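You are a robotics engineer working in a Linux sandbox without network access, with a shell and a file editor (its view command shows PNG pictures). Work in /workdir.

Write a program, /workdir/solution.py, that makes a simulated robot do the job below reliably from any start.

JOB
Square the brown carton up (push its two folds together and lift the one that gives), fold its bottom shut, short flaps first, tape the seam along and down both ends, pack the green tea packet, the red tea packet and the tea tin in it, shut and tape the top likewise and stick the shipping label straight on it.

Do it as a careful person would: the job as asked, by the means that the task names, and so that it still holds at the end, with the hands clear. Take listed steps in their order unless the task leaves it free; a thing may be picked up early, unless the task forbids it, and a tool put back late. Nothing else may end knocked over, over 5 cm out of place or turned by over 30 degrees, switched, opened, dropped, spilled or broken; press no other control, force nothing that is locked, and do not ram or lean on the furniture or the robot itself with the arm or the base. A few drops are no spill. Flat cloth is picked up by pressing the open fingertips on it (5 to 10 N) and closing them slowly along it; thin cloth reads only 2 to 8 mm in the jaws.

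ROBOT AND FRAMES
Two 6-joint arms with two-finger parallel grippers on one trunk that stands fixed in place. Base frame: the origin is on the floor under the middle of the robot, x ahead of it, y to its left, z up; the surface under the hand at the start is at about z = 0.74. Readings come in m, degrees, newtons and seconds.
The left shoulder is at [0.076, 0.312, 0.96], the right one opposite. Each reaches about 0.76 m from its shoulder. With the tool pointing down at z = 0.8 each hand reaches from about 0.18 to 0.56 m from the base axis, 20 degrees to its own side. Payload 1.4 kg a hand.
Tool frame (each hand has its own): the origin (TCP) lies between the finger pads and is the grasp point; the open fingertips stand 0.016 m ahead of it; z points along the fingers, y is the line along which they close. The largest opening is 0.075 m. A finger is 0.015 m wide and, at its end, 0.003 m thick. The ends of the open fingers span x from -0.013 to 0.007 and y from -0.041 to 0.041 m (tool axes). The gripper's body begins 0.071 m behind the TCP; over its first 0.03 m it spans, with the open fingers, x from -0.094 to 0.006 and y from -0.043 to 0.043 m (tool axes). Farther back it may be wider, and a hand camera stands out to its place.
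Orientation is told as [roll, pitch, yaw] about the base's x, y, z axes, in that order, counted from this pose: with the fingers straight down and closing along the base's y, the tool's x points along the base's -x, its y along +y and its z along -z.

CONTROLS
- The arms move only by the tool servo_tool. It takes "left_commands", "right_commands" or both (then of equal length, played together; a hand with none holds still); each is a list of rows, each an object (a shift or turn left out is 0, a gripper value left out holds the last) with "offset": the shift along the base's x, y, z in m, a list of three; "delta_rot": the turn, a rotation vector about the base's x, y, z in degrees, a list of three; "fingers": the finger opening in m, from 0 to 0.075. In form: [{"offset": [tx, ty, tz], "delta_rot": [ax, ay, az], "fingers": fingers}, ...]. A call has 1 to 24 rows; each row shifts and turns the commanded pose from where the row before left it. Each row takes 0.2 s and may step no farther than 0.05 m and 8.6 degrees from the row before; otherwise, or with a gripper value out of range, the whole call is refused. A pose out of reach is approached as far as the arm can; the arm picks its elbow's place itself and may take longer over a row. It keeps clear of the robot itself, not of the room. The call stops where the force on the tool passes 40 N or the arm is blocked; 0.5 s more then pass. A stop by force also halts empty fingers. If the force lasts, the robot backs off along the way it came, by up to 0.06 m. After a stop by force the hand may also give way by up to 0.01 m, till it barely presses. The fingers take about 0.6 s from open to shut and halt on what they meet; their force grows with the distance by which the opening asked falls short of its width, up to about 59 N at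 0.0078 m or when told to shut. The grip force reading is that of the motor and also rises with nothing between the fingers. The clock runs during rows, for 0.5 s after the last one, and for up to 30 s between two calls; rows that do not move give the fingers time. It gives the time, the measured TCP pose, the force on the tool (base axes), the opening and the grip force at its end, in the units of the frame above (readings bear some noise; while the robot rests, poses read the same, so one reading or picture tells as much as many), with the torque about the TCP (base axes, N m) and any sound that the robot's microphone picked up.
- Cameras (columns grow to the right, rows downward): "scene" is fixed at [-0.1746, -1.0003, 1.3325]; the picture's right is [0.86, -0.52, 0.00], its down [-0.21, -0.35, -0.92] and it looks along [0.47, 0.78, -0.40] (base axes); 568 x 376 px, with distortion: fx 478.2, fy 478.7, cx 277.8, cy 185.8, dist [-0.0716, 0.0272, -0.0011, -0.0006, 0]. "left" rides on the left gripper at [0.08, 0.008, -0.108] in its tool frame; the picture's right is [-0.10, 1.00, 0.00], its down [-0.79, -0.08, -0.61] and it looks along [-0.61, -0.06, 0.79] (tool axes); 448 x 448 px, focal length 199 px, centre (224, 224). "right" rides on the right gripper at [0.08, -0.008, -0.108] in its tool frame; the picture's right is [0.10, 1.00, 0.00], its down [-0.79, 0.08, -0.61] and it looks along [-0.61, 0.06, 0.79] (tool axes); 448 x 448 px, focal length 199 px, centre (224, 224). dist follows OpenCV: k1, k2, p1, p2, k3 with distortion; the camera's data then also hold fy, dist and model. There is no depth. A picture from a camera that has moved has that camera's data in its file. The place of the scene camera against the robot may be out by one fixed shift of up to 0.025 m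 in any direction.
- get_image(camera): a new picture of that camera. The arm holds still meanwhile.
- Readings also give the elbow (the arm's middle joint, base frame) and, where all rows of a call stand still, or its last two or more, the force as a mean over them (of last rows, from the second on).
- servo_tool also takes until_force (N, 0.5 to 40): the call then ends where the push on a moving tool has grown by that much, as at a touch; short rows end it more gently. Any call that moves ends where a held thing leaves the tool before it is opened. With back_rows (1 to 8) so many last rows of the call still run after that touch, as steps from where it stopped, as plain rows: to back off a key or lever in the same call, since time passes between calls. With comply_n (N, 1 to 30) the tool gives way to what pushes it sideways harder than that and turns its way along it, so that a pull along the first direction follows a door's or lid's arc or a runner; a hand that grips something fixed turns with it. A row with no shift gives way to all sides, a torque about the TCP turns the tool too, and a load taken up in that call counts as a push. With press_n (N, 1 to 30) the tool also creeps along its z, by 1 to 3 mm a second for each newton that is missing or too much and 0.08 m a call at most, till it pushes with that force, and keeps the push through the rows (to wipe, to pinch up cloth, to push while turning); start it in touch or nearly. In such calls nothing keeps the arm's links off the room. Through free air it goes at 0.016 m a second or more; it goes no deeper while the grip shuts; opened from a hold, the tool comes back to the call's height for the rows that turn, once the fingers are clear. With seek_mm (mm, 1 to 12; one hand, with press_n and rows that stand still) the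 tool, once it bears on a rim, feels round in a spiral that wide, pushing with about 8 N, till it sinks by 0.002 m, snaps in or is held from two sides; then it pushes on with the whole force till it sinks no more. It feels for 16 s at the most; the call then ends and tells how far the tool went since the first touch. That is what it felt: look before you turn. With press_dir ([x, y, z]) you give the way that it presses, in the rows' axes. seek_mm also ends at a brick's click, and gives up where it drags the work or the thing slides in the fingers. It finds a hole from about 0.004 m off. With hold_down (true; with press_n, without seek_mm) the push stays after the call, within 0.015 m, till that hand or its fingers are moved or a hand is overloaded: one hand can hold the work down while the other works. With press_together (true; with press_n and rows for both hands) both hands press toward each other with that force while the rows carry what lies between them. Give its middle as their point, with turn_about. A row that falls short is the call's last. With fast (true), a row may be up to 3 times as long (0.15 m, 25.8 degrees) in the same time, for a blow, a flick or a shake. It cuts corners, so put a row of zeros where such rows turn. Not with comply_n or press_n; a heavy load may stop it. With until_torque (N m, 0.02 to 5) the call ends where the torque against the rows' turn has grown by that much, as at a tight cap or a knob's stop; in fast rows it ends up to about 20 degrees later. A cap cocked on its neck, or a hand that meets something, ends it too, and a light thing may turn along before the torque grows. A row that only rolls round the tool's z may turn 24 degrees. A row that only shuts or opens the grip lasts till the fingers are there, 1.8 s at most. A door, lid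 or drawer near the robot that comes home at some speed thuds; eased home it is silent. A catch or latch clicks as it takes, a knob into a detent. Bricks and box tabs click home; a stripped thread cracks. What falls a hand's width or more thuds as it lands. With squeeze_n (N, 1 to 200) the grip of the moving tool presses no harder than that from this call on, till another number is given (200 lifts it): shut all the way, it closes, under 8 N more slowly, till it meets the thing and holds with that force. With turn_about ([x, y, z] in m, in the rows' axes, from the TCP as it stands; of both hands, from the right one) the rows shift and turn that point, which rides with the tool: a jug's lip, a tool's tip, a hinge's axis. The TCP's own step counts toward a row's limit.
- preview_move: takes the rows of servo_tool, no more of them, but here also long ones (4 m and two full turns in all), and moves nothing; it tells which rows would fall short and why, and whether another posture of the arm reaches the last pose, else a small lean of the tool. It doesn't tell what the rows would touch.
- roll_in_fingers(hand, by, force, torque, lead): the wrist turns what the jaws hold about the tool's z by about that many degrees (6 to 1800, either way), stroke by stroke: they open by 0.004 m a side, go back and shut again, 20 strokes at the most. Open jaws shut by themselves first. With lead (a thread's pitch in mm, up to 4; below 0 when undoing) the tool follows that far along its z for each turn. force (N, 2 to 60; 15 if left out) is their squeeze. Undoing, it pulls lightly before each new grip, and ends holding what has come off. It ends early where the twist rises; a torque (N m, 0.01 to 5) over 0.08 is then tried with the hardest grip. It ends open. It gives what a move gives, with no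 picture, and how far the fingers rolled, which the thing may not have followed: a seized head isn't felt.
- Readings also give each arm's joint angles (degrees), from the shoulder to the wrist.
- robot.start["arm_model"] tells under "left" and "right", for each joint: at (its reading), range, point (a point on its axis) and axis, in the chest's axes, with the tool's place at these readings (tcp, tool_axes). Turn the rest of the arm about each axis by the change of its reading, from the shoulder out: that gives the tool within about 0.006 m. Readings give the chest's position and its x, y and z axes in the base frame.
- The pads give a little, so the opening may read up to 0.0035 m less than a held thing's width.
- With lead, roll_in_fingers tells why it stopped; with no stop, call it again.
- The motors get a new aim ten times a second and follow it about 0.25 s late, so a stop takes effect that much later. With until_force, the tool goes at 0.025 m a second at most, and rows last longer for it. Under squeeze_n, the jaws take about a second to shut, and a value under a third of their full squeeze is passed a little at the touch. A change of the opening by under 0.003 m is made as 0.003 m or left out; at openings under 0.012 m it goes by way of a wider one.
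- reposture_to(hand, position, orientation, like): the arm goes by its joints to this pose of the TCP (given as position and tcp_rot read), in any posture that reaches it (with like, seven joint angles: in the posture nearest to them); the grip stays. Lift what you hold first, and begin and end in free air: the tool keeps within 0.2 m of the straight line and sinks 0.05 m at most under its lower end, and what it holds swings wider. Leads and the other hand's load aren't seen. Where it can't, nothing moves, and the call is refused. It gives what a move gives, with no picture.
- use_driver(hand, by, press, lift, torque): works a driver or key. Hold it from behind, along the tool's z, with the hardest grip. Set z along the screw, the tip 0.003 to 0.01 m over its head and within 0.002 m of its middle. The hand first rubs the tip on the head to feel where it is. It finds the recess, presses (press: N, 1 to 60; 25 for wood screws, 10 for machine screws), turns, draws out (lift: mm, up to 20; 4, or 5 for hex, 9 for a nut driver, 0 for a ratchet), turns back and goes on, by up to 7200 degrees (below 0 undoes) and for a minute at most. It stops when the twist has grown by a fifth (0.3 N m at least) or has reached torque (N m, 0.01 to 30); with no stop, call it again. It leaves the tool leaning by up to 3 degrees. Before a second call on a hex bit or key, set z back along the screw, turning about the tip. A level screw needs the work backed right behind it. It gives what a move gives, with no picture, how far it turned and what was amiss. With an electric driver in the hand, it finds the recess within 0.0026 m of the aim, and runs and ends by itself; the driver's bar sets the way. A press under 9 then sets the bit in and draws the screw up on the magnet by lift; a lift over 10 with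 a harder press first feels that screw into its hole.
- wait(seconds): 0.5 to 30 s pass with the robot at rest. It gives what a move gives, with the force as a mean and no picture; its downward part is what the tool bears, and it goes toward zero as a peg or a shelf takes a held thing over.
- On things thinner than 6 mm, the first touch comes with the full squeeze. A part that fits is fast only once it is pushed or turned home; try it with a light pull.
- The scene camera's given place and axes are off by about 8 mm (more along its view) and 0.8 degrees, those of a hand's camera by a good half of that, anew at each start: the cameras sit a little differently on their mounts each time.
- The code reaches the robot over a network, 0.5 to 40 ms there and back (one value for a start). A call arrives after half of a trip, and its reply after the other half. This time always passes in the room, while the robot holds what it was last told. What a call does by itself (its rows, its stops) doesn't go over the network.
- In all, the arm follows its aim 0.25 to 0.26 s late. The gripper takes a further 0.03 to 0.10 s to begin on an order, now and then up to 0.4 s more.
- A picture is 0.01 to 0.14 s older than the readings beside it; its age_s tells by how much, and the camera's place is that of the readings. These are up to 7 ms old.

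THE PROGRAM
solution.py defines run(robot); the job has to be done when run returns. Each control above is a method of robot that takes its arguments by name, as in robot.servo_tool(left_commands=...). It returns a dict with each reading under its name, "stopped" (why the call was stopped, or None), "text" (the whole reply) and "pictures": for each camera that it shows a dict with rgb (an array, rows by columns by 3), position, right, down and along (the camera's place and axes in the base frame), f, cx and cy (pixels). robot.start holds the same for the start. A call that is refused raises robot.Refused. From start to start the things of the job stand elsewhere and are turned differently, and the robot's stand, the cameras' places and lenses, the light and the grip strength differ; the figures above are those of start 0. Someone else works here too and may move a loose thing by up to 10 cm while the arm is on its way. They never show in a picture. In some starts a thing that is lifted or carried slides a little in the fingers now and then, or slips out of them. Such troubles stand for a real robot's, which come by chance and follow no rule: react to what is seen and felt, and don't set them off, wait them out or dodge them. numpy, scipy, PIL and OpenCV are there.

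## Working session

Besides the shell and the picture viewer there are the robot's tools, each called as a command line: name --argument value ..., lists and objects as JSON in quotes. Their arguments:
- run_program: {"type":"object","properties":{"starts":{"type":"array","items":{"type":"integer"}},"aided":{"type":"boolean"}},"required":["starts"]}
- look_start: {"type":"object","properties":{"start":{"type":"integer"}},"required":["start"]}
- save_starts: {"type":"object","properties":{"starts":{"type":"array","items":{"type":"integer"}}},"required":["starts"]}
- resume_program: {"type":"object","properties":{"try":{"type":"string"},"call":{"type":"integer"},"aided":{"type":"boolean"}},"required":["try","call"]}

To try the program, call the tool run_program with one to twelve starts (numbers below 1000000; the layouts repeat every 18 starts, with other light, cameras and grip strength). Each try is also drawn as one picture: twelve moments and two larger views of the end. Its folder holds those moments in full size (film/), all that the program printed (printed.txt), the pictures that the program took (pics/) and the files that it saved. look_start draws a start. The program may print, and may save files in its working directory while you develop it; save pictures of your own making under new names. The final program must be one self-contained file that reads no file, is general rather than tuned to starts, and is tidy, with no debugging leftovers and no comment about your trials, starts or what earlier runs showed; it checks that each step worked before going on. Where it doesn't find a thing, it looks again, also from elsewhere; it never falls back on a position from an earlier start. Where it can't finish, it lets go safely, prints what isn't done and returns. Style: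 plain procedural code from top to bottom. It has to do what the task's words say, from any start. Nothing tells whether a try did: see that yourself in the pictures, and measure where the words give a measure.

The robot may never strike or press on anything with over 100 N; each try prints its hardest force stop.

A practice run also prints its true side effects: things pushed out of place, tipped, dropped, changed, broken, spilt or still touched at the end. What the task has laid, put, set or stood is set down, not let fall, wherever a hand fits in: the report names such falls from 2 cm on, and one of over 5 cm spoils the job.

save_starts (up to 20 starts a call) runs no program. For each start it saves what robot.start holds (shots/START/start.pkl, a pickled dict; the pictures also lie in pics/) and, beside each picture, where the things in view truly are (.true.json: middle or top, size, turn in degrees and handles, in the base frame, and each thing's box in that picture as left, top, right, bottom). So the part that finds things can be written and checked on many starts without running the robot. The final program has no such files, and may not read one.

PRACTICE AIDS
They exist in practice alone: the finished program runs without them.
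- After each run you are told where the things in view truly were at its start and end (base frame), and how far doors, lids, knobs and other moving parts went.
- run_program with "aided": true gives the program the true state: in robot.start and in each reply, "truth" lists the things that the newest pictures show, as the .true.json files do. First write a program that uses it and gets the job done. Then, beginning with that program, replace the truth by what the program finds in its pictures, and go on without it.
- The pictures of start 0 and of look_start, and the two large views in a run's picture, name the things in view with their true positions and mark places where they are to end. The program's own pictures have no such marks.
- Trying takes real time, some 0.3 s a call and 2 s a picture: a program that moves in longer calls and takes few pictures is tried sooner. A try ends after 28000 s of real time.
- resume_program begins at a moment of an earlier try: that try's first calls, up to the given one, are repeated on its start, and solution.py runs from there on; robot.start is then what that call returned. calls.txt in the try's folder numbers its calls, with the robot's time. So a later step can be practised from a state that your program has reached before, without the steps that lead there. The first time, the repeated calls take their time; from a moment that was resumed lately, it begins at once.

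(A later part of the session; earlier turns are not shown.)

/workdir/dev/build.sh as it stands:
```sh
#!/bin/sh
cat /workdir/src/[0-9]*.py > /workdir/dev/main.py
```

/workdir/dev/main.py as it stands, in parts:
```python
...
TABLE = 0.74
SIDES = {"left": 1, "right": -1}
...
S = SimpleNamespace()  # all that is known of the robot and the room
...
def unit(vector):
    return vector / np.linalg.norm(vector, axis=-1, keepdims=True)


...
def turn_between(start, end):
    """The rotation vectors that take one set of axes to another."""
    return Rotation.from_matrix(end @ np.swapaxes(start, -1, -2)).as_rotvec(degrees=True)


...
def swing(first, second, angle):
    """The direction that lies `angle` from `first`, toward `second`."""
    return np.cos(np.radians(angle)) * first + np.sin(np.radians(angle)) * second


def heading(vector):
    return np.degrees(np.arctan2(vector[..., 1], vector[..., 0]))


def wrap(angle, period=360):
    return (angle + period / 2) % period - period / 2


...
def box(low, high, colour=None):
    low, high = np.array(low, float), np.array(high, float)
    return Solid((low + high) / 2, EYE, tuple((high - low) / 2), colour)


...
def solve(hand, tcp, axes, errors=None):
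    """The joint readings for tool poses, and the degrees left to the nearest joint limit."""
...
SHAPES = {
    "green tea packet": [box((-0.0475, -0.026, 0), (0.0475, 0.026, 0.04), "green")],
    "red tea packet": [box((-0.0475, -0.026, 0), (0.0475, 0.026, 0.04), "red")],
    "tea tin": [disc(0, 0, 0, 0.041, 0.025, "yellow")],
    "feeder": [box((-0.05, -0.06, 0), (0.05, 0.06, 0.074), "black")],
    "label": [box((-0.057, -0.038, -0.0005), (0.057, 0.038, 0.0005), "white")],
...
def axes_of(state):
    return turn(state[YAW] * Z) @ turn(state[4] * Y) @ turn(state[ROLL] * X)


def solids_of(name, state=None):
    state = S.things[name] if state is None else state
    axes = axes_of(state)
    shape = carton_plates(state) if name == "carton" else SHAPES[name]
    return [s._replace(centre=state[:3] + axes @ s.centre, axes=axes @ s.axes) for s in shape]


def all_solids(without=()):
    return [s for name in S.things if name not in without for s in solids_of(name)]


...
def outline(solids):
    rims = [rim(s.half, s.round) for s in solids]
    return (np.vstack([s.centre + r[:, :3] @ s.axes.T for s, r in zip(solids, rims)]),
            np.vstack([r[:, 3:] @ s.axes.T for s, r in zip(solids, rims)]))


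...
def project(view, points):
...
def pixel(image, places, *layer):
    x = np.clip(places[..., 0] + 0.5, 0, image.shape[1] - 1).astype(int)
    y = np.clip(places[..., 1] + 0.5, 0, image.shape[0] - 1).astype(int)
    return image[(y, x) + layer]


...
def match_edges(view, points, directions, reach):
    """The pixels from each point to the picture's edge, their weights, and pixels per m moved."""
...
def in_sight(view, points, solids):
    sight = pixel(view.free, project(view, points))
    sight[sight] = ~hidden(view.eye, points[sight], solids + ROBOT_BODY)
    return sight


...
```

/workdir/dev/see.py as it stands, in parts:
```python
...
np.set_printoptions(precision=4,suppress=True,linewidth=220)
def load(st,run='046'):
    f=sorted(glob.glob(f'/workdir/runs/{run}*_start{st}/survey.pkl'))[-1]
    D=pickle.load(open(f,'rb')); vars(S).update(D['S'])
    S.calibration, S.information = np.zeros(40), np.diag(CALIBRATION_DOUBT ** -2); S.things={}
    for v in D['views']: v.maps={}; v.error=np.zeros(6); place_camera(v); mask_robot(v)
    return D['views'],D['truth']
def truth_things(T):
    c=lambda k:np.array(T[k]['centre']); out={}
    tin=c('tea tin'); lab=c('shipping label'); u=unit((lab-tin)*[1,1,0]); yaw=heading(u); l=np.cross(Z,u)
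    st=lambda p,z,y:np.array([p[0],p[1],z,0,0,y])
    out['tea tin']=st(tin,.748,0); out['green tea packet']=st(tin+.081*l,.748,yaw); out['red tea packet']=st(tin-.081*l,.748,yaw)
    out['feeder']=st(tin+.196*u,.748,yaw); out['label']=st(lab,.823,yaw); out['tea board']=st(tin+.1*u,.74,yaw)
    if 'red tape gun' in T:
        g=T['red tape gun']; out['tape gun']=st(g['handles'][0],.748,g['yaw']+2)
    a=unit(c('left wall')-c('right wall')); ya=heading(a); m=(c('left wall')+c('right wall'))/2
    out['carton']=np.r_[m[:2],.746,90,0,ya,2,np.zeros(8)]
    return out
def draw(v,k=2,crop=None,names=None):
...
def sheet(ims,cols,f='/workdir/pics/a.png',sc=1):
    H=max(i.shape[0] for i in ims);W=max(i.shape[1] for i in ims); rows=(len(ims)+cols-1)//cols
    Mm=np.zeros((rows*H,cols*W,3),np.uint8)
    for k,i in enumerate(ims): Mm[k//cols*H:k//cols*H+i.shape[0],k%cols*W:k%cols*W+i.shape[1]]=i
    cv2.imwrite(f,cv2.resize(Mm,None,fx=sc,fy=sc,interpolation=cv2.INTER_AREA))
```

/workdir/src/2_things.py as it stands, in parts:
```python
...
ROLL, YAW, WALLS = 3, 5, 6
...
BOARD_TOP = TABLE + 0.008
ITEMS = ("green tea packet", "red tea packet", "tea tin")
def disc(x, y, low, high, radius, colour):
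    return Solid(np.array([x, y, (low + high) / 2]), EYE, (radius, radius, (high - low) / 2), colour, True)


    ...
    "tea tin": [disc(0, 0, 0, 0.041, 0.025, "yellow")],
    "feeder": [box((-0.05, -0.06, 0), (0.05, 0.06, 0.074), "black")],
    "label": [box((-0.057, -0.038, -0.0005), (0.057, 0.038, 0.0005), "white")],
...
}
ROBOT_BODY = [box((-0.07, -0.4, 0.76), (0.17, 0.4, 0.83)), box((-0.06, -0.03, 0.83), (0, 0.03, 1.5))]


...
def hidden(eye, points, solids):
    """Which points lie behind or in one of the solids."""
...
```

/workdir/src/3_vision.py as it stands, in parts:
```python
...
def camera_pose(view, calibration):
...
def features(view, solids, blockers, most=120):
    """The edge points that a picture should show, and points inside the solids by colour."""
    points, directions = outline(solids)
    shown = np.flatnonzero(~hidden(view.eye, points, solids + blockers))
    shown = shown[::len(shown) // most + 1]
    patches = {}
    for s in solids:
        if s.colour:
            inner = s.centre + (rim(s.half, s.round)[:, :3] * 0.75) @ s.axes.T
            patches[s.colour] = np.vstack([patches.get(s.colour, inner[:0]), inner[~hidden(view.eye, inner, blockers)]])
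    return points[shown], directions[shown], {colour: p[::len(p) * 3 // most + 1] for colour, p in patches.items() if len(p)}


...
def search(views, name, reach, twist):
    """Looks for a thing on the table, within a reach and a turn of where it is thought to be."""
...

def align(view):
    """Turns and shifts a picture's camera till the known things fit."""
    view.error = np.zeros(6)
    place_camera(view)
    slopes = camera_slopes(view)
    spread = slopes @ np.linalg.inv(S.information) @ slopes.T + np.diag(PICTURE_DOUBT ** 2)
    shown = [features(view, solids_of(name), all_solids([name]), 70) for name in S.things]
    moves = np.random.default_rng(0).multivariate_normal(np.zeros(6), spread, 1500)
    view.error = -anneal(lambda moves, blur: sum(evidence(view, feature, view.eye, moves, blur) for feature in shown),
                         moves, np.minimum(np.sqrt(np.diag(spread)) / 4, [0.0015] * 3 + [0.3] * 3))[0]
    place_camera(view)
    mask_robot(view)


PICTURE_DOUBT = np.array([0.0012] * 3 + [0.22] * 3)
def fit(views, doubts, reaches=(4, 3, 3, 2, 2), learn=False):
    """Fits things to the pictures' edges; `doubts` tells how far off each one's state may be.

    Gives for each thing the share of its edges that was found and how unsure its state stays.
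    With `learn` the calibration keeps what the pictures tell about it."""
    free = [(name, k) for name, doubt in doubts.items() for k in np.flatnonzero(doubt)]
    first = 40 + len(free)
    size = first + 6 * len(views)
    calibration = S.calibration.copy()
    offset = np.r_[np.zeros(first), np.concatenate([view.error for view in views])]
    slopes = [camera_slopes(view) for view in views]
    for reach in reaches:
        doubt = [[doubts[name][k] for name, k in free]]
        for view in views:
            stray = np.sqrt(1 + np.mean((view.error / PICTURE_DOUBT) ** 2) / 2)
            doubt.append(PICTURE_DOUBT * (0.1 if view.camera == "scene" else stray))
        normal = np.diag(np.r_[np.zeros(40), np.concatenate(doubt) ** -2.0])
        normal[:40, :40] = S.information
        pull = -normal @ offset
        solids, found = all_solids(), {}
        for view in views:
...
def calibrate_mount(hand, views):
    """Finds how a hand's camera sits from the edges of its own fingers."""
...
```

```bash
cd /workdir; python3 - <<'E'
p='src/2_things.py'; s=open(p).read()
a=s.index('    "feeder": ['); b=s.index('}\nROBOT_BODY')
s=s[:a]+'''    "feeder": [box((-0.023, -0.059, 0), (0.084, 0.059, 0.0735), "black"), box((-0.057, -0.038, 0.0735), (0.057, 0.038, 0.0755), "white")],
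    "label": [box((-0.057, -0.038, -0.0005), (0.057, 0.038, 0.0005), "white")],
    "tea board": [box((-0.165, -0.11, 0), (0.165, 0.11, 0.008), "card")],
    "gun board": [box((-0.165, -0.1, 0), (0.165, 0.1, 0.008), "card")],
    "tape gun": [box((-0.061, -0.0105, 0.01), (0.061, 0.0115, 0.045), "red"),
                 disc(0.122, 0.0245, 0.006, 0.053, 0.053, "tape"),
                 disc(0.122, 0.0245, 0.05, 0.0546, 0.037, "red"),
                 disc(0.237, -0.035, 0.004, 0.054, 0.01, None)],
'''+s[b:]
open(p,'w').write(s)
p='src/3_vision.py'; s=open(p).read()
s=s.replace('''def align(view):
    """Turns and shifts a picture's camera till the known things fit."""''','''def align(view, slack=0):
    """Turns and shifts a picture's camera till the known things fit; they may be off by `slack`."""''')
s=s.replace("+ np.diag(PICTURE_DOUBT ** 2)\n    shown","+ np.diag(PICTURE_DOUBT ** 2 + [slack ** 2, slack ** 2, 0, 0, 0, 0])\n    shown")
s=s.replace("inner[~hidden(view.eye, inner, blockers)]])","inner[~hidden(view.eye, inner, blockers + [b for b in solids if b.colour != s.colour])]])")
open(p,'w').write(s)
p='src/5_survey.py'; s=open(p).read()
s+='''def doubt_of(name, place, twist):
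    """How far off a thing that stands on the table may be."""
    doubt = np.zeros(len(S.things[name]))
    doubt[[0, 1, YAW]] = place, place, twist * (name != "tea tin")
    return doubt


def discover(name, views, middle=(0.47, -0.2), reach=(0.27, 0.55)):
    """Looks for a thing all over the table. Gives how well the pictures bear it out."""
    if name == "carton":
        S.things[name] = np.r_[middle, TABLE + 0.006, 90, 0, 90, 2, np.zeros(8)]
    else:
        S.things[name] = np.r_[middle, TABLE if "board" in name else BOARD_TOP, 0, 0, 0]
    search(views, name, np.array(reach), {"tea tin": 0, "tape gun": 180, "feeder": 180}.get(name, 90))
    return search(views, name, 0.012, 6)


def survey(views):
    """Finds the things and calibrates the arms and the cameras."""
    for hand in SIDES:
        calibrate_mount(hand, [view for view in views if view.camera == hand])
    fixed = [view for view in views if view.camera == "scene"]
    for name in ("carton", "feeder") + ITEMS:
        score = discover(name, fixed) / len(fixed)
        LOG.append((name, score, S.things[name].copy()))
        if score < 0.3:
            del S.things[name]
    for view in views:
        if view.camera != "scene":
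            align(view, 0.015)
    found, _ = fit(views, {name: doubt_of(name, 0.02, 5) for name in S.things}, (6, 5, 4, 3, 3, 2))
    return found
LOG = []
'''
open(p,'w').write(s)
p='dev/see.py'; s=open(p).read()
s=s.replace("def load(st,run='046')","def load(st,run='04[67]')").replace("out['feeder']=st(tin+.196*u,.748,yaw); out['label']=st(lab,.823,yaw); ","out['feeder']=st(lab,.748,yaw); ").replace("g['yaw']+2","g['yaw']")
open(p,'w').write(s)
E
dev/build.sh; cat > /tmp/t17.py <<'E'
import sys; sys.path.insert(0,'/workdir/dev')
from see import *
def err(n,a,b):
    d=(a-b)[[0,1,5]]; d[2]=wrap(d[2],360 if n in('feeder','tape gun') else 180)*(n!='tea tin'); return '%4.0f,%4.0f,%4.0f'%tuple(d*[1000,1000,1])
if __name__=='__main__':
  for st in map(int,sys.argv[1:]):
    V,T=load(st); TT=truth_things(T); LOG.clear(); t=time.time(); f=survey(V)
    print(st,'%.0fs'%(time.time()-t),' | '.join(f'{n[:5]} {s:.2f} {err(n,x,TT[n])}' for n,s,x in LOG))
    print('     ',' | '.join(f'{n[:5]} {s:.2f} {err(n,S.things[n],TT[n])}' for n,s in f.items()),'max err',max(np.abs(v.error[3:]).max() for v in V).round(1))
E
export OMP_NUM_THREADS=1 OPENBLAS_NUM_THREADS=1; python3 /tmp/t17.py 0 1 2 3 4 5 6 7 > /tmp/a.txt & python3 /tmp/t17.py 8 9 10 11 12 13 14 15 > /tmp/b.txt; wait; cat /tmp/a.txt /tmp/b.txt
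```

```text
0 6s carto 0.85   -8,   8,   0 | feede 1.20   -9,   3,   1 | green 0.42   -0,  12,   4 | red t 1.14   -7,   6,  -7 | tea t 0.61    3,  24,   0
      carto 0.46   -5,   2,  -1 | feede 0.64   -4,  -0,   0 | green 0.69   -3,   1,  -0 | red t 0.58   -4,   1,  -1 | tea t 0.39   -1,   6,   0 max err 0.4
1 5s carto 1.05  -13, -30,  -0 | feede 1.17  -20, -54,  -2 | green 0.64   -9, -42,  -3 | red t 1.18   -9, -41,  -4 | tea t -0.20   11,  56,  -0
      carto 0.40   -7,  -6,  -1 | feede 0.49   -5, -15,  -1 | green 0.62   -2,  -7,  -2 | red t 0.50   -4,  -8,  -1 max err 2.9
2 5s carto 1.00   13, -11,  -0 | feede 1.20    5, -27,  -2 | green 0.55   16, -24,  -6 | red t 1.10   14, -22,  -6 | tea t 0.65   17,  -2,  -0
      carto 0.43    7,  -3,  -1 | feede 0.59    8,  -6,  -0 | green 0.61   10,  -5,  -1 | red t 0.54    8,  -4,  -1 | tea t 0.22   12,  13,  -0 max err 1.1
3 5s carto 0.96  -17, -14,   4 | feede 1.18  -20, -32,  -2 | green 0.48  -13, -23,   1 | red t 1.18  -13, -33,  -1 | tea t 0.75  -15, -19,   0
      carto 0.36   -9,   7,   1 | feede 0.55   -9,  -3,  -1 | green 0.64   -6,   1,  -1 | red t 0.55   -8,  -1,  -1 | tea t 0.59   -6,   0,   0 max err 7.2
4 5s carto 0.92   10,  14,   0 | feede 1.12    9,  13,  -2 | green 0.34    7,  16,  -0 | red t 1.18   11,  12,   1 | tea t 0.44   14,  26,  -0
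      carto 0.50    5,   6,   1 | feede 0.66    3,   5,   1 | green 0.59    3,   4,   0 | red t 0.61    4,   3,   1 | tea t 0.54    4,   4,  -0 max err 1.0
5 5s carto 0.98  -28, -20,  -0 | feede 1.15  -38, -41,  -3 | green 0.75  -28, -37,  -2 | red t 1.18  -28, -36,  -4 | tea t 0.28  -23,  35,  -0
      carto 0.46   -5,  -2,   0 | feede 0.67   -6,  -4,   0 | green 0.58   -5,  -3,  -1 | red t 0.53   -4,  -4,  -1 max err 7.5
8 6s carto 0.87    3, -15,  -0 | feede 0.87    1, -17,  -0 | green 0.95    3, -17,   2 | red t 1.05    0, -18,   3 | tea t 0.98    4, -11,   0
      carto 0.49   -4,  -7,  -1 | feede 0.64    0, -11,  -1 | green 0.69    3,  -8,  -1 | red t 0.59    0,  -7,  -1 | tea t 0.63    2,  -8,   0 max err 6.1
9 5s carto 1.01   18,  12,  -1 | feede 1.16   17,  14,  -0 | green 1.05   17,  12,  -1 | red t 0.88   25,  22,   0 | tea t 0.72   25,  18,   0
      carto 0.49   11,   2,  -0 | feede 0.70   12,   2,  -0 | green 0.67   12,   2,  -0 | red t 0.63   11,   2,  -0 | tea t 0.61   12,   2,   0 max err 0.4
10 5s carto 0.92   -8,  -8,  -0 | feede 1.09   -8, -17,  -3 | green 0.87   -5, -12,  -2 | red t 1.20   -7, -10,  -2 | tea t 0.55   -1,   5,   0
      carto 0.49  -15,  -3,  -1 | feede 0.65   -9,  -5,  -1 | green 0.68   -7,  -2,  -1 | red t 0.61  -10,  -2,  -1 | tea t 0.28   -7,   7,   0 max err 0.4
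11 5s carto 0.93    5,  -9,   2 | feede 0.98    0, -10,   0 | green 0.68    3, -10,  -2 | red t 1.15    3, -10,  -2 | tea t 0.38   11,  34,  -0
      carto 0.46  -10,  -1,   1 | feede 0.59  -12,  -1,   1 | green 0.58  -11,  -3,  -1 | red t 0.51  -10,  -2,   0 | tea t 0.27    1,  39,  -0 max err 0.3
12 5s carto 0.98   -3, -20,   1 | feede 1.21  -16, -35,  -1 | green 0.67   -4, -28,  -1 | red t 1.13   -4, -28,  -5 | tea t 0.81   -5, -29,  -0
      carto 0.46   -4,   2,   0 | feede 0.53   -8,   1,   1 | green 0.59   -6,  -0,   0 | red t 0.52   -5,  -0,   0 | tea t 0.57   -5,  -0,  -0 max err 1.0
13 5s carto 0.94   14,  15,   0 | feede 1.06   18,  30,   0 | green 0.85   15,  32,  -2 | red t 1.22   13,  26,  -2 | tea t 0.82   16,  32,   0
      carto 0.47    7,   5,   0 | feede 0.67    8,   6,  -0 | green 0.67    8,   7,  -1 | red t 0.62    8,   6,  -0 | tea t 0.53    8,   6,   0 max err 0.5
14 5s carto 0.98   12,   4,   0 | feede 1.21   22,  24,  -4 | green 0.66   10,  20,  -5 | red t 1.10   11,  18,  -3 | tea t 0.60   20,  40,   0
      carto 0.47   -0,   2,   1 | feede 0.64   -1,   3,  -0 | green 0.63   -1,   4,  -1 | red t 0.62   -1,   3,  -0 | tea t 0.27    4,  13,   0 max err 0.5
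15 4s carto 1.00  -29,   1,   0 | feede 1.15  -42, -26,  -0 | green 0.14   -6, -11, -90 | red t 0.90  -26, -19,  -3 | tea t 0.38  -25, -20,  -0
      carto 0.44  -11,  -3,   0 | feede 0.51  -15,  -7,  -0 | red t 0.62  -10,  -5,  -0 | tea t 0.61   -9,  -5,  -0 max err 0.9Traceback (most recent call last):
  File "/tmp/t17.py", line 7, in <module>
    V,T=load(st); TT=truth_things(T); LOG.clear(); t=time.time(); f=survey(V)
                     ~~~~~~~~~~~~^^^
  File "/workdir/dev/see.py", line 19, in truth_things
    a=unit(c('left wall')-c('right wall')); ya=heading(a); m=(c('left wall')+c('right wall'))/2
                          ~^^^^^^^^^^^^^^
  File "/workdir/dev/see.py", line 12, in <lambda>
    c=lambda k:np.array(T[k]['centre']); out={}
                        ~^^^
KeyError: 'right wall'
```

```bash
cd /workdir; python3 - <<'E'
p='src/5_survey.py'; s=open(p).read()
a=s.index('def survey(views)')
s=s[:a]+'''def survey(views):
    """Finds the things and calibrates the arms and the cameras."""
    for hand in SIDES:
        calibrate_mount(hand, [view for view in views if view.camera == hand])
    fixed = [view for view in views if view.camera == "scene"]
    for name in ("carton", "feeder") + ITEMS:
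        if discover(name, fixed) < 0.8 * len(fixed):
            del S.things[name]
    for slack in (0.015, 0.003):
        for view in views:
            align(view, slack)
        fit(views, {name: doubt_of(name, 0.05, 10) for name in S.things}, (6, 5, 4, 3, 3, 2))
        for name in ("carton", "feeder", "tape gun") + ITEMS:
            LOG.append((name, discover(name, views), S.things[name].copy()))
    discover("tea board", views, (S.things["feeder"][:2] + S.things["tea tin"][:2]) / 2, (0.08, 0.08))
    discover("gun board", views, solids_of("tape gun")[1].centre[:2], (0.08, 0.08))
    return fit(views, {name: doubt_of(name, 0.05, 10) for name in S.things}, (4, 3, 3, 2, 2), learn=True)[0]
LOG = []
'''
open(p,'w').write(s)
p='dev/see.py'; s=open(p).read()
s=s.replace("a=unit(c('left wall')-c('right wall')); ya=heading(a); m=(c('left wall')+c('right wall'))/2","a=unit(c('left wall')-c('back wall')); ya=heading(a); m=(c('left wall')+c('back wall'))/2-0.015*a")
open(p,'w').write(s)
E
dev/build.sh; cat > /tmp/t17.py <<'E'
import sys; sys.path.insert(0,'/workdir/dev')
from see import *
def err(n,a,b):
    d=(a-b)[[0,1,5]]; d[2]=wrap(d[2],360 if n in('feeder','tape gun') else 180)*(n!='tea tin'); return '%3.0f,%3.0f,%3.0f'%tuple(d*[1000,1000,1])
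if __name__=='__main__':
  for st in map(int,sys.argv[1:]):
    V,T=load(st); TT=truth_things(T); LOG.clear(); t=time.time(); f=survey(V)
    print(st,'%.0fs'%(time.time()-t),' | '.join(f'{n[:5]} {s:.1f} {err(n,x,TT[n]) if n in TT else x[:2]}' for n,s,x in LOG[:6]))
    print('     ',' | '.join(f'{n[:5]} {s:.2f} {err(n,S.things[n],TT[n]) if n in TT else ""}' for n,s in f.items()),'max err',max(np.abs(v.error[3:]).max() for v in V).round(1))
    pickle.dump(dict(S=vars(S),V=V),open(f'/tmp/sv{st}.pkl','wb'))
E
export OMP_NUM_THREADS=1 OPENBLAS_NUM_THREADS=1; python3 /tmp/t17.py 0 1 2 3 4 5 6 7 > /tmp/a.txt & python3 /tmp/t17.py 8 9 10 11 12 13 14 15 > /tmp/b.txt; wait; cat /tmp/a.txt /tmp/b.txt
```

```text
0 22s carto 8.4  -7,  2, -0 | feede 8.1  -7,  0,  1 | tape  8.0  -2,  4,  1 | green 5.1  -5, -2, -2 | red t 9.5  -6,  1, -2 | tea t 7.2  -5,  2, -0
      carto 0.26  -7,  0, -0 | feede 0.46 -10, -2, -0 | red t 0.38  -9,  1, -1 | tape  0.34  -5,  6,  0 | green 0.45  -9,  0, -1 | tea t 0.33  -9,  2, -0 | tea b 0.39  -8, -1, -1 | gun b 0.38  max err 0.7
1 21s carto 10.2  -6, -2, -1 | feede 9.7  -5, -8, -1 | tape  6.0   3, -3,  3 | green 7.0  -2, -2, -1 | red t 11.2  -3, -4, -2 | tea t 7.3  -2, -2, -0
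      carto 0.13  -3, -8, -1 | feede 0.27  -2, -6,  0 | red t 0.26  -1, -3, -3 | tape  0.22   2, -3,  2 | green 0.28   0, -2, -2 | tea t 0.28   0, -5, -0 | tea b 0.23 -55,-96,-87 | gun b 0.18  max err 0.5
2 22s carto 9.6   6, -0, -0 | feede 9.2   6, -4, -0 | tape  7.8  14,  1,  1 | green 5.0  10, -3, -1 | red t 8.9   8, -1,  0 | tea t 5.6   9, -1,  0
      carto 0.24   2, -1,  0 | feede 0.35   1, -0, -2 | red t 0.31   3, -1, -2 | tape  0.29  11,  7, -1 | green 0.27   3, -1, -1 | tea t 0.23   2,  1,  0 | tea b 0.17 -53,-65,-90 | gun b 0.31  max err 0.9
3 22s carto 9.7  -8,  9,  1 | feede 10.4 -10,  3, -1 | tape  4.7   7, 13,  1 | green 7.5  -7,  5, -1 | red t 11.9  -8,  5,  0 | tea t 7.9  -8,  5, -0
      carto 0.27  -6, -0,  0 | feede 0.29  -9,  9,  1 | red t 0.22  -6,  6,  2 | tape  0.27  10,  7,  3 | green 0.25 -12, 12, -1 | tea t 0.23  -8, 10,  0 | tea b 0.23 -61,-85,-86 | gun b 0.31  max err 0.5
4 21s carto 10.2   4,  3,  1 | feede 8.2   1,  3,  1 | tape  6.0  16,  4,  2 | green 7.0   2,  3,  1 | red t 11.8   4,  3,  0 | tea t 5.8   2,  3,  0
      carto 0.19   8, -5,  1 | feede 0.29   5,  4, -0 | red t 0.30   7, -2, -1 | tape  0.30  22, -9,  6 | green 0.34   7,  1,  0 | tea t 0.32   6, -1,  0 | tea b 0.29 -69,-110, 88 | gun b 0.31  max err 0.6
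5 22s carto 10.6  -2, -1,  0 | feede 8.5  -2, -1, -0 | tape  4.4   9,  1,  2 | green 5.8  -2, -0, -2 | red t 10.0  -1, -1, -1 | tea t 6.8  -2,  2,  0
      carto 0.20   5, -6, -0 | feede 0.27  11, -6,  1 | red t 0.19  10, -3, -3 | tape  0.35  15, -2,  1 | green 0.18  14, -1,  0 | tea t 0.21  15, -1,  0 | tea b 0.28 -17, -8, -1 | gun b 0.39  max err 0.9
6 21s carto 8.9  -9,  1, -0 | feede 9.5 -10, -1,  0 | tape  5.3  -1,  2,  3 | green 8.4  -9, -0, -0 | red t 11.5  -8, -0,  0 | tea t 8.8  -8, -2,  0
      carto 0.15 -10,  3,  0 | feede 0.25 -11,  1,  1 | green 0.23 -11,  0,  1 | red t 0.24 -10,  2,  0 | tea t 0.22 -10,  1,  0 | tape  0.28  -6,  5,  1 | tea b 0.21 -11,  0,  1 | gun b 0.26  max err 1.0
7 20s carto 8.7  -5,  5,  0 | feede 7.9 -10, -7,  0 | tape  3.6   6,  5,  4 | green 3.6 -10, -8,  0 | red t 4.9  -9, -7, -1 | tea t 3.8  -7, -6, -0
      carto 0.30  -5, -4, -0 | feede 0.47  -3, -6,  0 | tape  0.45   6, -4,  3 | green 0.37  -0, -3, -0 | red t 0.32  -2, -6, -1 | tea t 0.35  -2, -6, -0 | tea b 0.44  -4, -6,  0 | gun b 0.56  max err 0.5
8 23s carto 10.0  -3, -8, -1 | feede 7.5  -1,-11, -1 | tape  6.5   2, -7,  1 | green 6.7   3, -9, -1 | red t 8.9   1, -8, -0 | tea t 5.5  -0, -6, -0
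      carto 0.16  -9, -8, -2 | feede 0.30  -2,-12,  0 | green 0.34  -1, -9, -2 | red t 0.28  -2, -8, -0 | tea t 0.30  -2, -8,  0 | tape  0.25 -10, -3, -0 | tea b 0.29  -3, -9, -1 | gun b 0.15  max err 1.2
9 22s carto 9.9  10, -0, -0 | feede 9.1  11, -1,  0 | tape  7.9  17, -1,  2 | green 7.7  12, -1, -0 | red t 7.3   9, -3,  0 | tea t 5.7  13, -1,  0
      carto 0.17  10, -1,  0 | feede 0.25  16, -4,  0 | green 0.28  16, -5, -2 | red t 0.27  16, -4,  2 | tape  0.35  17,  2,  2 | tea t 0.25  19, -6,  0 | tea b 0.23 -19, -1, -0 | gun b 0.29  max err 1.1
10 23s carto 10.8 -15, -3, -1 | feede 8.9 -10, -6, -1 | tape  5.9 -14, -0,  0 | green 7.5  -8, -3, -1 | red t 10.6 -11, -2, -0 | tea t 7.8  -8, -2, -0
      carto 0.20 -12, -3, -0 | feede 0.37  -6, -4,  0 | green 0.40  -6, -2,  1 | red t 0.37  -8, -3, -0 | tape  0.26 -20, -3,  2 | tea t 0.34  -6, -2, -0 | tea b 0.38  -7, -4, -0 | gun b 0.27  max err 0.9
11 22s carto 9.9 -12,  0,  1 | feede 7.8 -16, -1,  1 | tape  7.5  -1,  2,  2 | green 5.4 -14,  0,  1 | red t 9.3 -13, -0,  0 | tea t 5.9 -14, -0,  0
      carto 0.14  -8, -2, -1 | feede 0.25 -14, -5,  0 | red t 0.26 -14, -5,  1 | tape  0.28  -7,  3,  2 | green 0.27 -14, -8, -2 | tea t 0.18 -12, -5,  0 | tea b 0.32 -15, -3, -1 | gun b 0.30  max err 0.9
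12 21s carto 9.3  -5,  5,  0 | feede 9.1  -8,  4,  1 | tape  6.5   5,  4,  1 | green 7.1  -5,  2,  0 | red t 11.1  -6,  4,  1 | tea t 8.4  -5,  3,  0
      carto 0.19  -8,  8,  1 | feede 0.35 -12,  7,  2 | red t 0.28  -8,  6,  0 | tea t 0.29 -11,  6,  0 | tape  0.27   2, 11,  0 | green 0.25 -12,  6, -0 | tea b 0.38 -11,  7,  1 | gun b 0.21  max err 0.6
13 22s carto 9.0   6,  3, -0 | feede 9.3   7,  2, -1 | tape  4.9  14,  0,  3 | green 8.0   8,  3, -0 | red t 10.4   8,  2,  0 | tea t 8.0   8,  3, -0
      carto 0.18   3,  2, -0 | feede 0.31   7,  1,  1 | green 0.21  11,  1,  1 | red t 0.24  10,  2,  0 | tea t 0.20  10,  1, -0 | tape  0.40  14,  3,  1 | tea b 0.34  10,  1,  0 | gun b 0.35  max err 0.7
14 20s carto 11.2  -1,  1,  0 | feede 8.3  -3,  2,  1 | tape  7.9   9, -1,  3 | green 4.5  -3,  4, -1 | red t 9.7  -2,  2, -0 | tea t 7.0  -3,  3,  0
      carto 0.18  -4, -3,  0 | feede 0.31  -2, -6,  0 | red t 0.33  -2, -5,  1 | tape  0.32   2, -2, -0 | green 0.28  -1, -4, -1 | tea t 0.21   1, -2, -0 | tea b 0.22 -38,-119,-83 | gun b 0.23  max err 0.6
15 21s carto 10.9 -10, -4,  0 | feede 7.3 -10, -6,  1 | tape  6.1  -1, -4,  3 | green 5.4  -8, -5, -0 | red t 9.4  -8, -5, -2 | tea t 5.8  -9, -5,  0
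      carto 0.21 -11, -4, -1 | feede 0.20 -11, -4,  0 | red t 0.26 -10, -3,  0 | tape  0.30  -7, -2,  1 | green 0.27  -8, -2, -1 | tea t 0.26 -11, -4, -0 | tea b 0.26  -8, -3, -1 | gun b 0.39  max err 0.9
```

```bash
cd /workdir; python3 - <<'E'
p='src/3_vision.py'; s=open(p).read()
s=s.replace('''    calibration = S.calibration.copy()
    offset =''','''    calibration = S.calibration.copy()
    for view in views:
        eye, axes = camera_pose(view, calibration)
        view.error = np.r_[view.eye - eye, turn_between(axes, view.axes)]
    offset =''')
open(p,'w').write(s)
p='src/5_survey.py'; s=open(p).read()
a=s.index('def discover(')
s=s[:a]+'''def discover(name, views):
    """Looks for a thing all over the table. Gives how well the pictures bear it out."""
    if name == "carton":
        S.things[name] = np.r_[0.47, -0.2, TABLE + 0.006, 90, 0, 90, 2, np.zeros(8)]
    else:
        S.things[name] = np.array([0.47, -0.2, BOARD_TOP, 0, 0, 0])
    search(views, name, np.array([0.27, 0.55]), {"tea tin": 0, "tape gun": 180, "feeder": 180}.get(name, 90))
    return search(views, name, 0.012, 6) / len(views)


def survey(views):
    """Finds the things and calibrates the arms and the cameras."""
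    for hand in SIDES:
        calibrate_mount(hand, [view for view in views if view.camera == hand])
    unlearned = S.calibration.copy(), S.information.copy()
    for name in ("carton", "feeder") + ITEMS:
        if discover(name, [view for view in views if view.camera == "scene"]) < 0.8:
            del S.things[name]
    for slack in (0.015, 0):
        for view in views:
            align(view, slack)
        S.calibration, S.information = unlearned
        fit(views, {name: doubt_of(name, 0.05, 10) for name in S.things}, (6, 5, 4, 3, 3, 2), learn=True)
        if slack:
            for name in ("carton", "feeder", "tape gun") + ITEMS:
                LOG.append((name, discover(name, views), S.things[name].copy()))
            for board, name, ahead in (("tea board", "feeder", -0.07), ("gun board", "tape gun", 0.09)):
                S.things[board] = S.things[name] + np.r_[ahead * swing(X, Y, S.things[name][YAW])[:2], TABLE - BOARD_TOP, 0, 0, 0]
                search(views, board, 0.045, 12)
    return fit(views, {name: doubt_of(name, 0.05, 10) for name in S.things}, (2,))[0]
LOG = []
'''
open(p,'w').write(s)
E
dev/build.sh; export OMP_NUM_THREADS=1 OPENBLAS_NUM_THREADS=1; python3 /tmp/t17.py 0 1 2 3 4 5 6 7 > /tmp/a.txt & python3 /tmp/t17.py 8 9 10 11 12 13 14 15 > /tmp/b.txt; wait; cat /tmp/a.txt /tmp/b.txt | grep "max err"
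```

```text
      carto 0.47  -6,  0, -0 | feede 0.66  -6, -1,  0 | red t 0.61  -6, -0, -0 | tape  0.63  -1,  4, -0 | green 0.69  -5, -0, -0 | tea t 0.63  -6, -0, -0 | tea b 0.80  -6, -0, -0 | gun b 0.84  max err 0.3
      carto 0.45  -2, -4, -1 | feede 0.65   3, -6, -1 | red t 0.63   2, -3, -1 | tape  0.59   4, -1, -0 | green 0.64   5, -3, -2 | tea t 0.67   4, -3, -0 | tea b 0.71   4, -5, -1 | gun b 0.80  max err 0.4
      carto 0.44   6, -1, -0 | feede 0.59   6, -2, -0 | red t 0.58   6, -2, -0 | tape  0.59  12,  3, -0 | green 0.65   7, -2, -0 | tea t 0.58   6, -2,  0 | tea b 0.73   7, -2, -0 | gun b 0.83  max err 0.2
      carto 0.50  -4,  5,  1 | feede 0.70  -6,  6,  0 | red t 0.64  -6,  3,  1 | tape  0.60  10,  7,  1 | green 0.70  -7,  4,  0 | tea t 0.67  -6,  4, -0 | tea b 0.76  -6,  5,  0 | gun b 0.78  max err 0.3
      carto 0.51   5,  3,  1 | feede 0.66   4,  3,  1 | red t 0.63   4,  1,  1 | tape  0.66  16,  4,  0 | green 0.66   3,  2,  0 | tea t 0.63   4,  1,  0 | tea b 0.72   4,  3,  0 | gun b 0.83  max err 0.3
      carto 0.50   2,  1,  0 | feede 0.68   2,  2,  0 | red t 0.63   2,  1,  0 | tape  0.66  12,  4,  1 | green 0.72   2,  2,  0 | tea t 0.65   3,  1,  0 | tea b 0.77   2,  2,  0 | gun b 0.82  max err 0.2
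      carto 0.51  -9,  1, -0 | feede 0.72  -9, -1,  0 | green 0.69  -9, -1,  0 | red t 0.61  -9, -1, -0 | tea t 0.63  -8, -1,  0 | tape  0.67  -1,  4,  0 | tea b 0.76  -9, -0,  0 | gun b 0.77  max err 0.3
      carto 0.46  -3, -0, -0 | feede 0.66  -1, -1, -0 | tape  0.54   6, -1,  2 | green 0.69  -1, -1, -0 | red t 0.60  -2, -1, -0 | tea t 0.62  -1, -1, -0 | tea b 0.77  -1, -1, -0 | gun b 0.81  max err 0.3
      carto 0.50  -5, -8, -1 | feede 0.66   1,-11, -1 | green 0.70   3, -8, -1 | red t 0.61   0, -8, -1 | tea t 0.64   2, -8, -0 | tape  0.62  -1, -6, -1 | tea b 0.72   2,-10, -1 | gun b 0.80  max err 0.3
      carto 0.51   8, -0, -0 | feede 0.72  12, -1, -0 | green 0.68  11, -1, -0 | red t 0.62  12, -1, -0 | tape  0.68  16,  1,  1 | tea t 0.63  12, -1,  0 | tea b 0.77  12, -1, -0 | gun b 0.84  max err 0.4
      carto 0.48 -14, -4, -1 | feede 0.67  -8, -5, -1 | green 0.73  -7, -2, -1 | red t 0.67 -10, -2, -1 | tape  0.65 -12, -1, -1 | tea t 0.65  -8, -2, -0 | tea b 0.79  -9, -4, -1 | gun b 0.81  max err 0.3
      carto 0.47 -10, -1,  0 | feede 0.62 -12, -1,  1 | red t 0.53 -10, -3,  1 | tape  0.58   1,  1,  1 | green 0.60 -11, -1,  1 | tea t 0.56 -11, -2,  0 | tea b 0.80 -11, -2,  0 | gun b 0.82  max err 0.2
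      carto 0.47  -5,  6,  0 | feede 0.60  -7,  6,  0 | red t 0.56  -6,  4,  0 | tea t 0.55  -7,  4,  0 | tape  0.57   7,  7,  1 | green 0.61  -8,  4,  0 | tea b 0.72  -7,  5,  1 | gun b 0.80  max err 0.3
      carto 0.47   3,  1, -0 | feede 0.68   5, -0, -0 | green 0.69   6,  1, -1 | red t 0.62   5,  1, -0 | tea t 0.58   5,  0, -0 | tape  0.64  10,  4, -0 | tea b 0.74   5,  0, -0 | gun b 0.81  max err 0.3
      carto 0.48  -2,  2,  0 | feede 0.66  -4,  2,  0 | red t 0.59  -3,  2, -0 | tape  0.61  10,  0,  3 | green 0.63  -4,  3, -0 | tea t 0.59  -3,  2,  0 | tea b 0.83  -4,  2,  0 | gun b 0.85  max err 0.3
      carto 0.49  -8, -2,  0 | feede 0.71  -7, -3,  0 | red t 0.67  -7, -3,  0 | tape  0.61   2, -2,  2 | green 0.73  -7, -3, -0 | tea t 0.69  -6, -3,  0 | tea b 0.70  -7, -3, -0 | gun b 0.79  max err 0.3
```

```bash
cd /workdir; cat > /tmp/t16.py <<'E'
import sys; sys.path.insert(0,'/workdir/dev')
from see import *
data=[pickle.load(open(f'/tmp/sv{st}.pkl','rb')) for st in range(0,16)]
def gun(p): return [box((-p[0],-p[1],p[2]),(p[0],p[1],p[3]),'red'),disc(p[4],p[5],p[6],p[7],p[8],'tape'),disc(p[4],p[5],0.05,p[9],p[10],'red'),disc(p[11],p[12],0.004,p[13],p[14],'black')]
name='tape gun'; p=np.array([0.061,0.011,0.01,0.045,0.122,0.0245,0.006,0.053,0.053,0.0546,0.037,0.235,-0.034,0.054,0.01])*1.00037; p0=p.copy()
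def out(q):
    SHAPES[name]=gun(q); return outline(solids_of(name))
for reach in (4,3,2,2,2):
    A=np.eye(len(p))/0.004**2; b=A@(p0-p)
    for D in data:
        vars(S).update(D['S']); V=D['V']; out(p); fit(V,{name:doubt_of(name,0.01,3),'gun board':doubt_of(name,0.001,0.3),'carton':doubt_of('carton',0.001,0.3)},(3,2))
        J=np.stack([(out(p+1e-7*e)[0]-out(p)[0])/1e-7 for e in np.eye(len(p))],-1); P,Dr=out(p); sol=all_solids()
        for v in V:
            s=in_sight(v,P,sol)
            if not s.any(): continue
            m,w,sl=match_edges(v,P[s],Dr[s],reach); R=np.einsum('ni,nik->nk',sl,J[s]); A+=R.T@(w[:,None]*R); b+=R.T@(w*m)
    p=p+np.linalg.solve(A,b); print(p*1000)
ims=[]
for D in data[:8]:
    vars(S).update(D['S']); V=D['V']; g=S.things[name]; print(g,S.things['gun board']-g)
    P=g[:3]+axes_of(g)@[0.17,0,0.03]
    W=sorted([v for v in V if pixel(v.free,project(v,P))],key=lambda v:np.linalg.norm(P-v.eye)/v.lens['f'])[:1]
    ims+=[draw(v,4,(P,0.12)) for v in W]
for D in data[8:]: print(D['S']['things'][name])
sheet(ims,4)
E
python3 /tmp/t16.py
```

```text
bash:  6834 Killed                     python3 /tmp/t16.py
```

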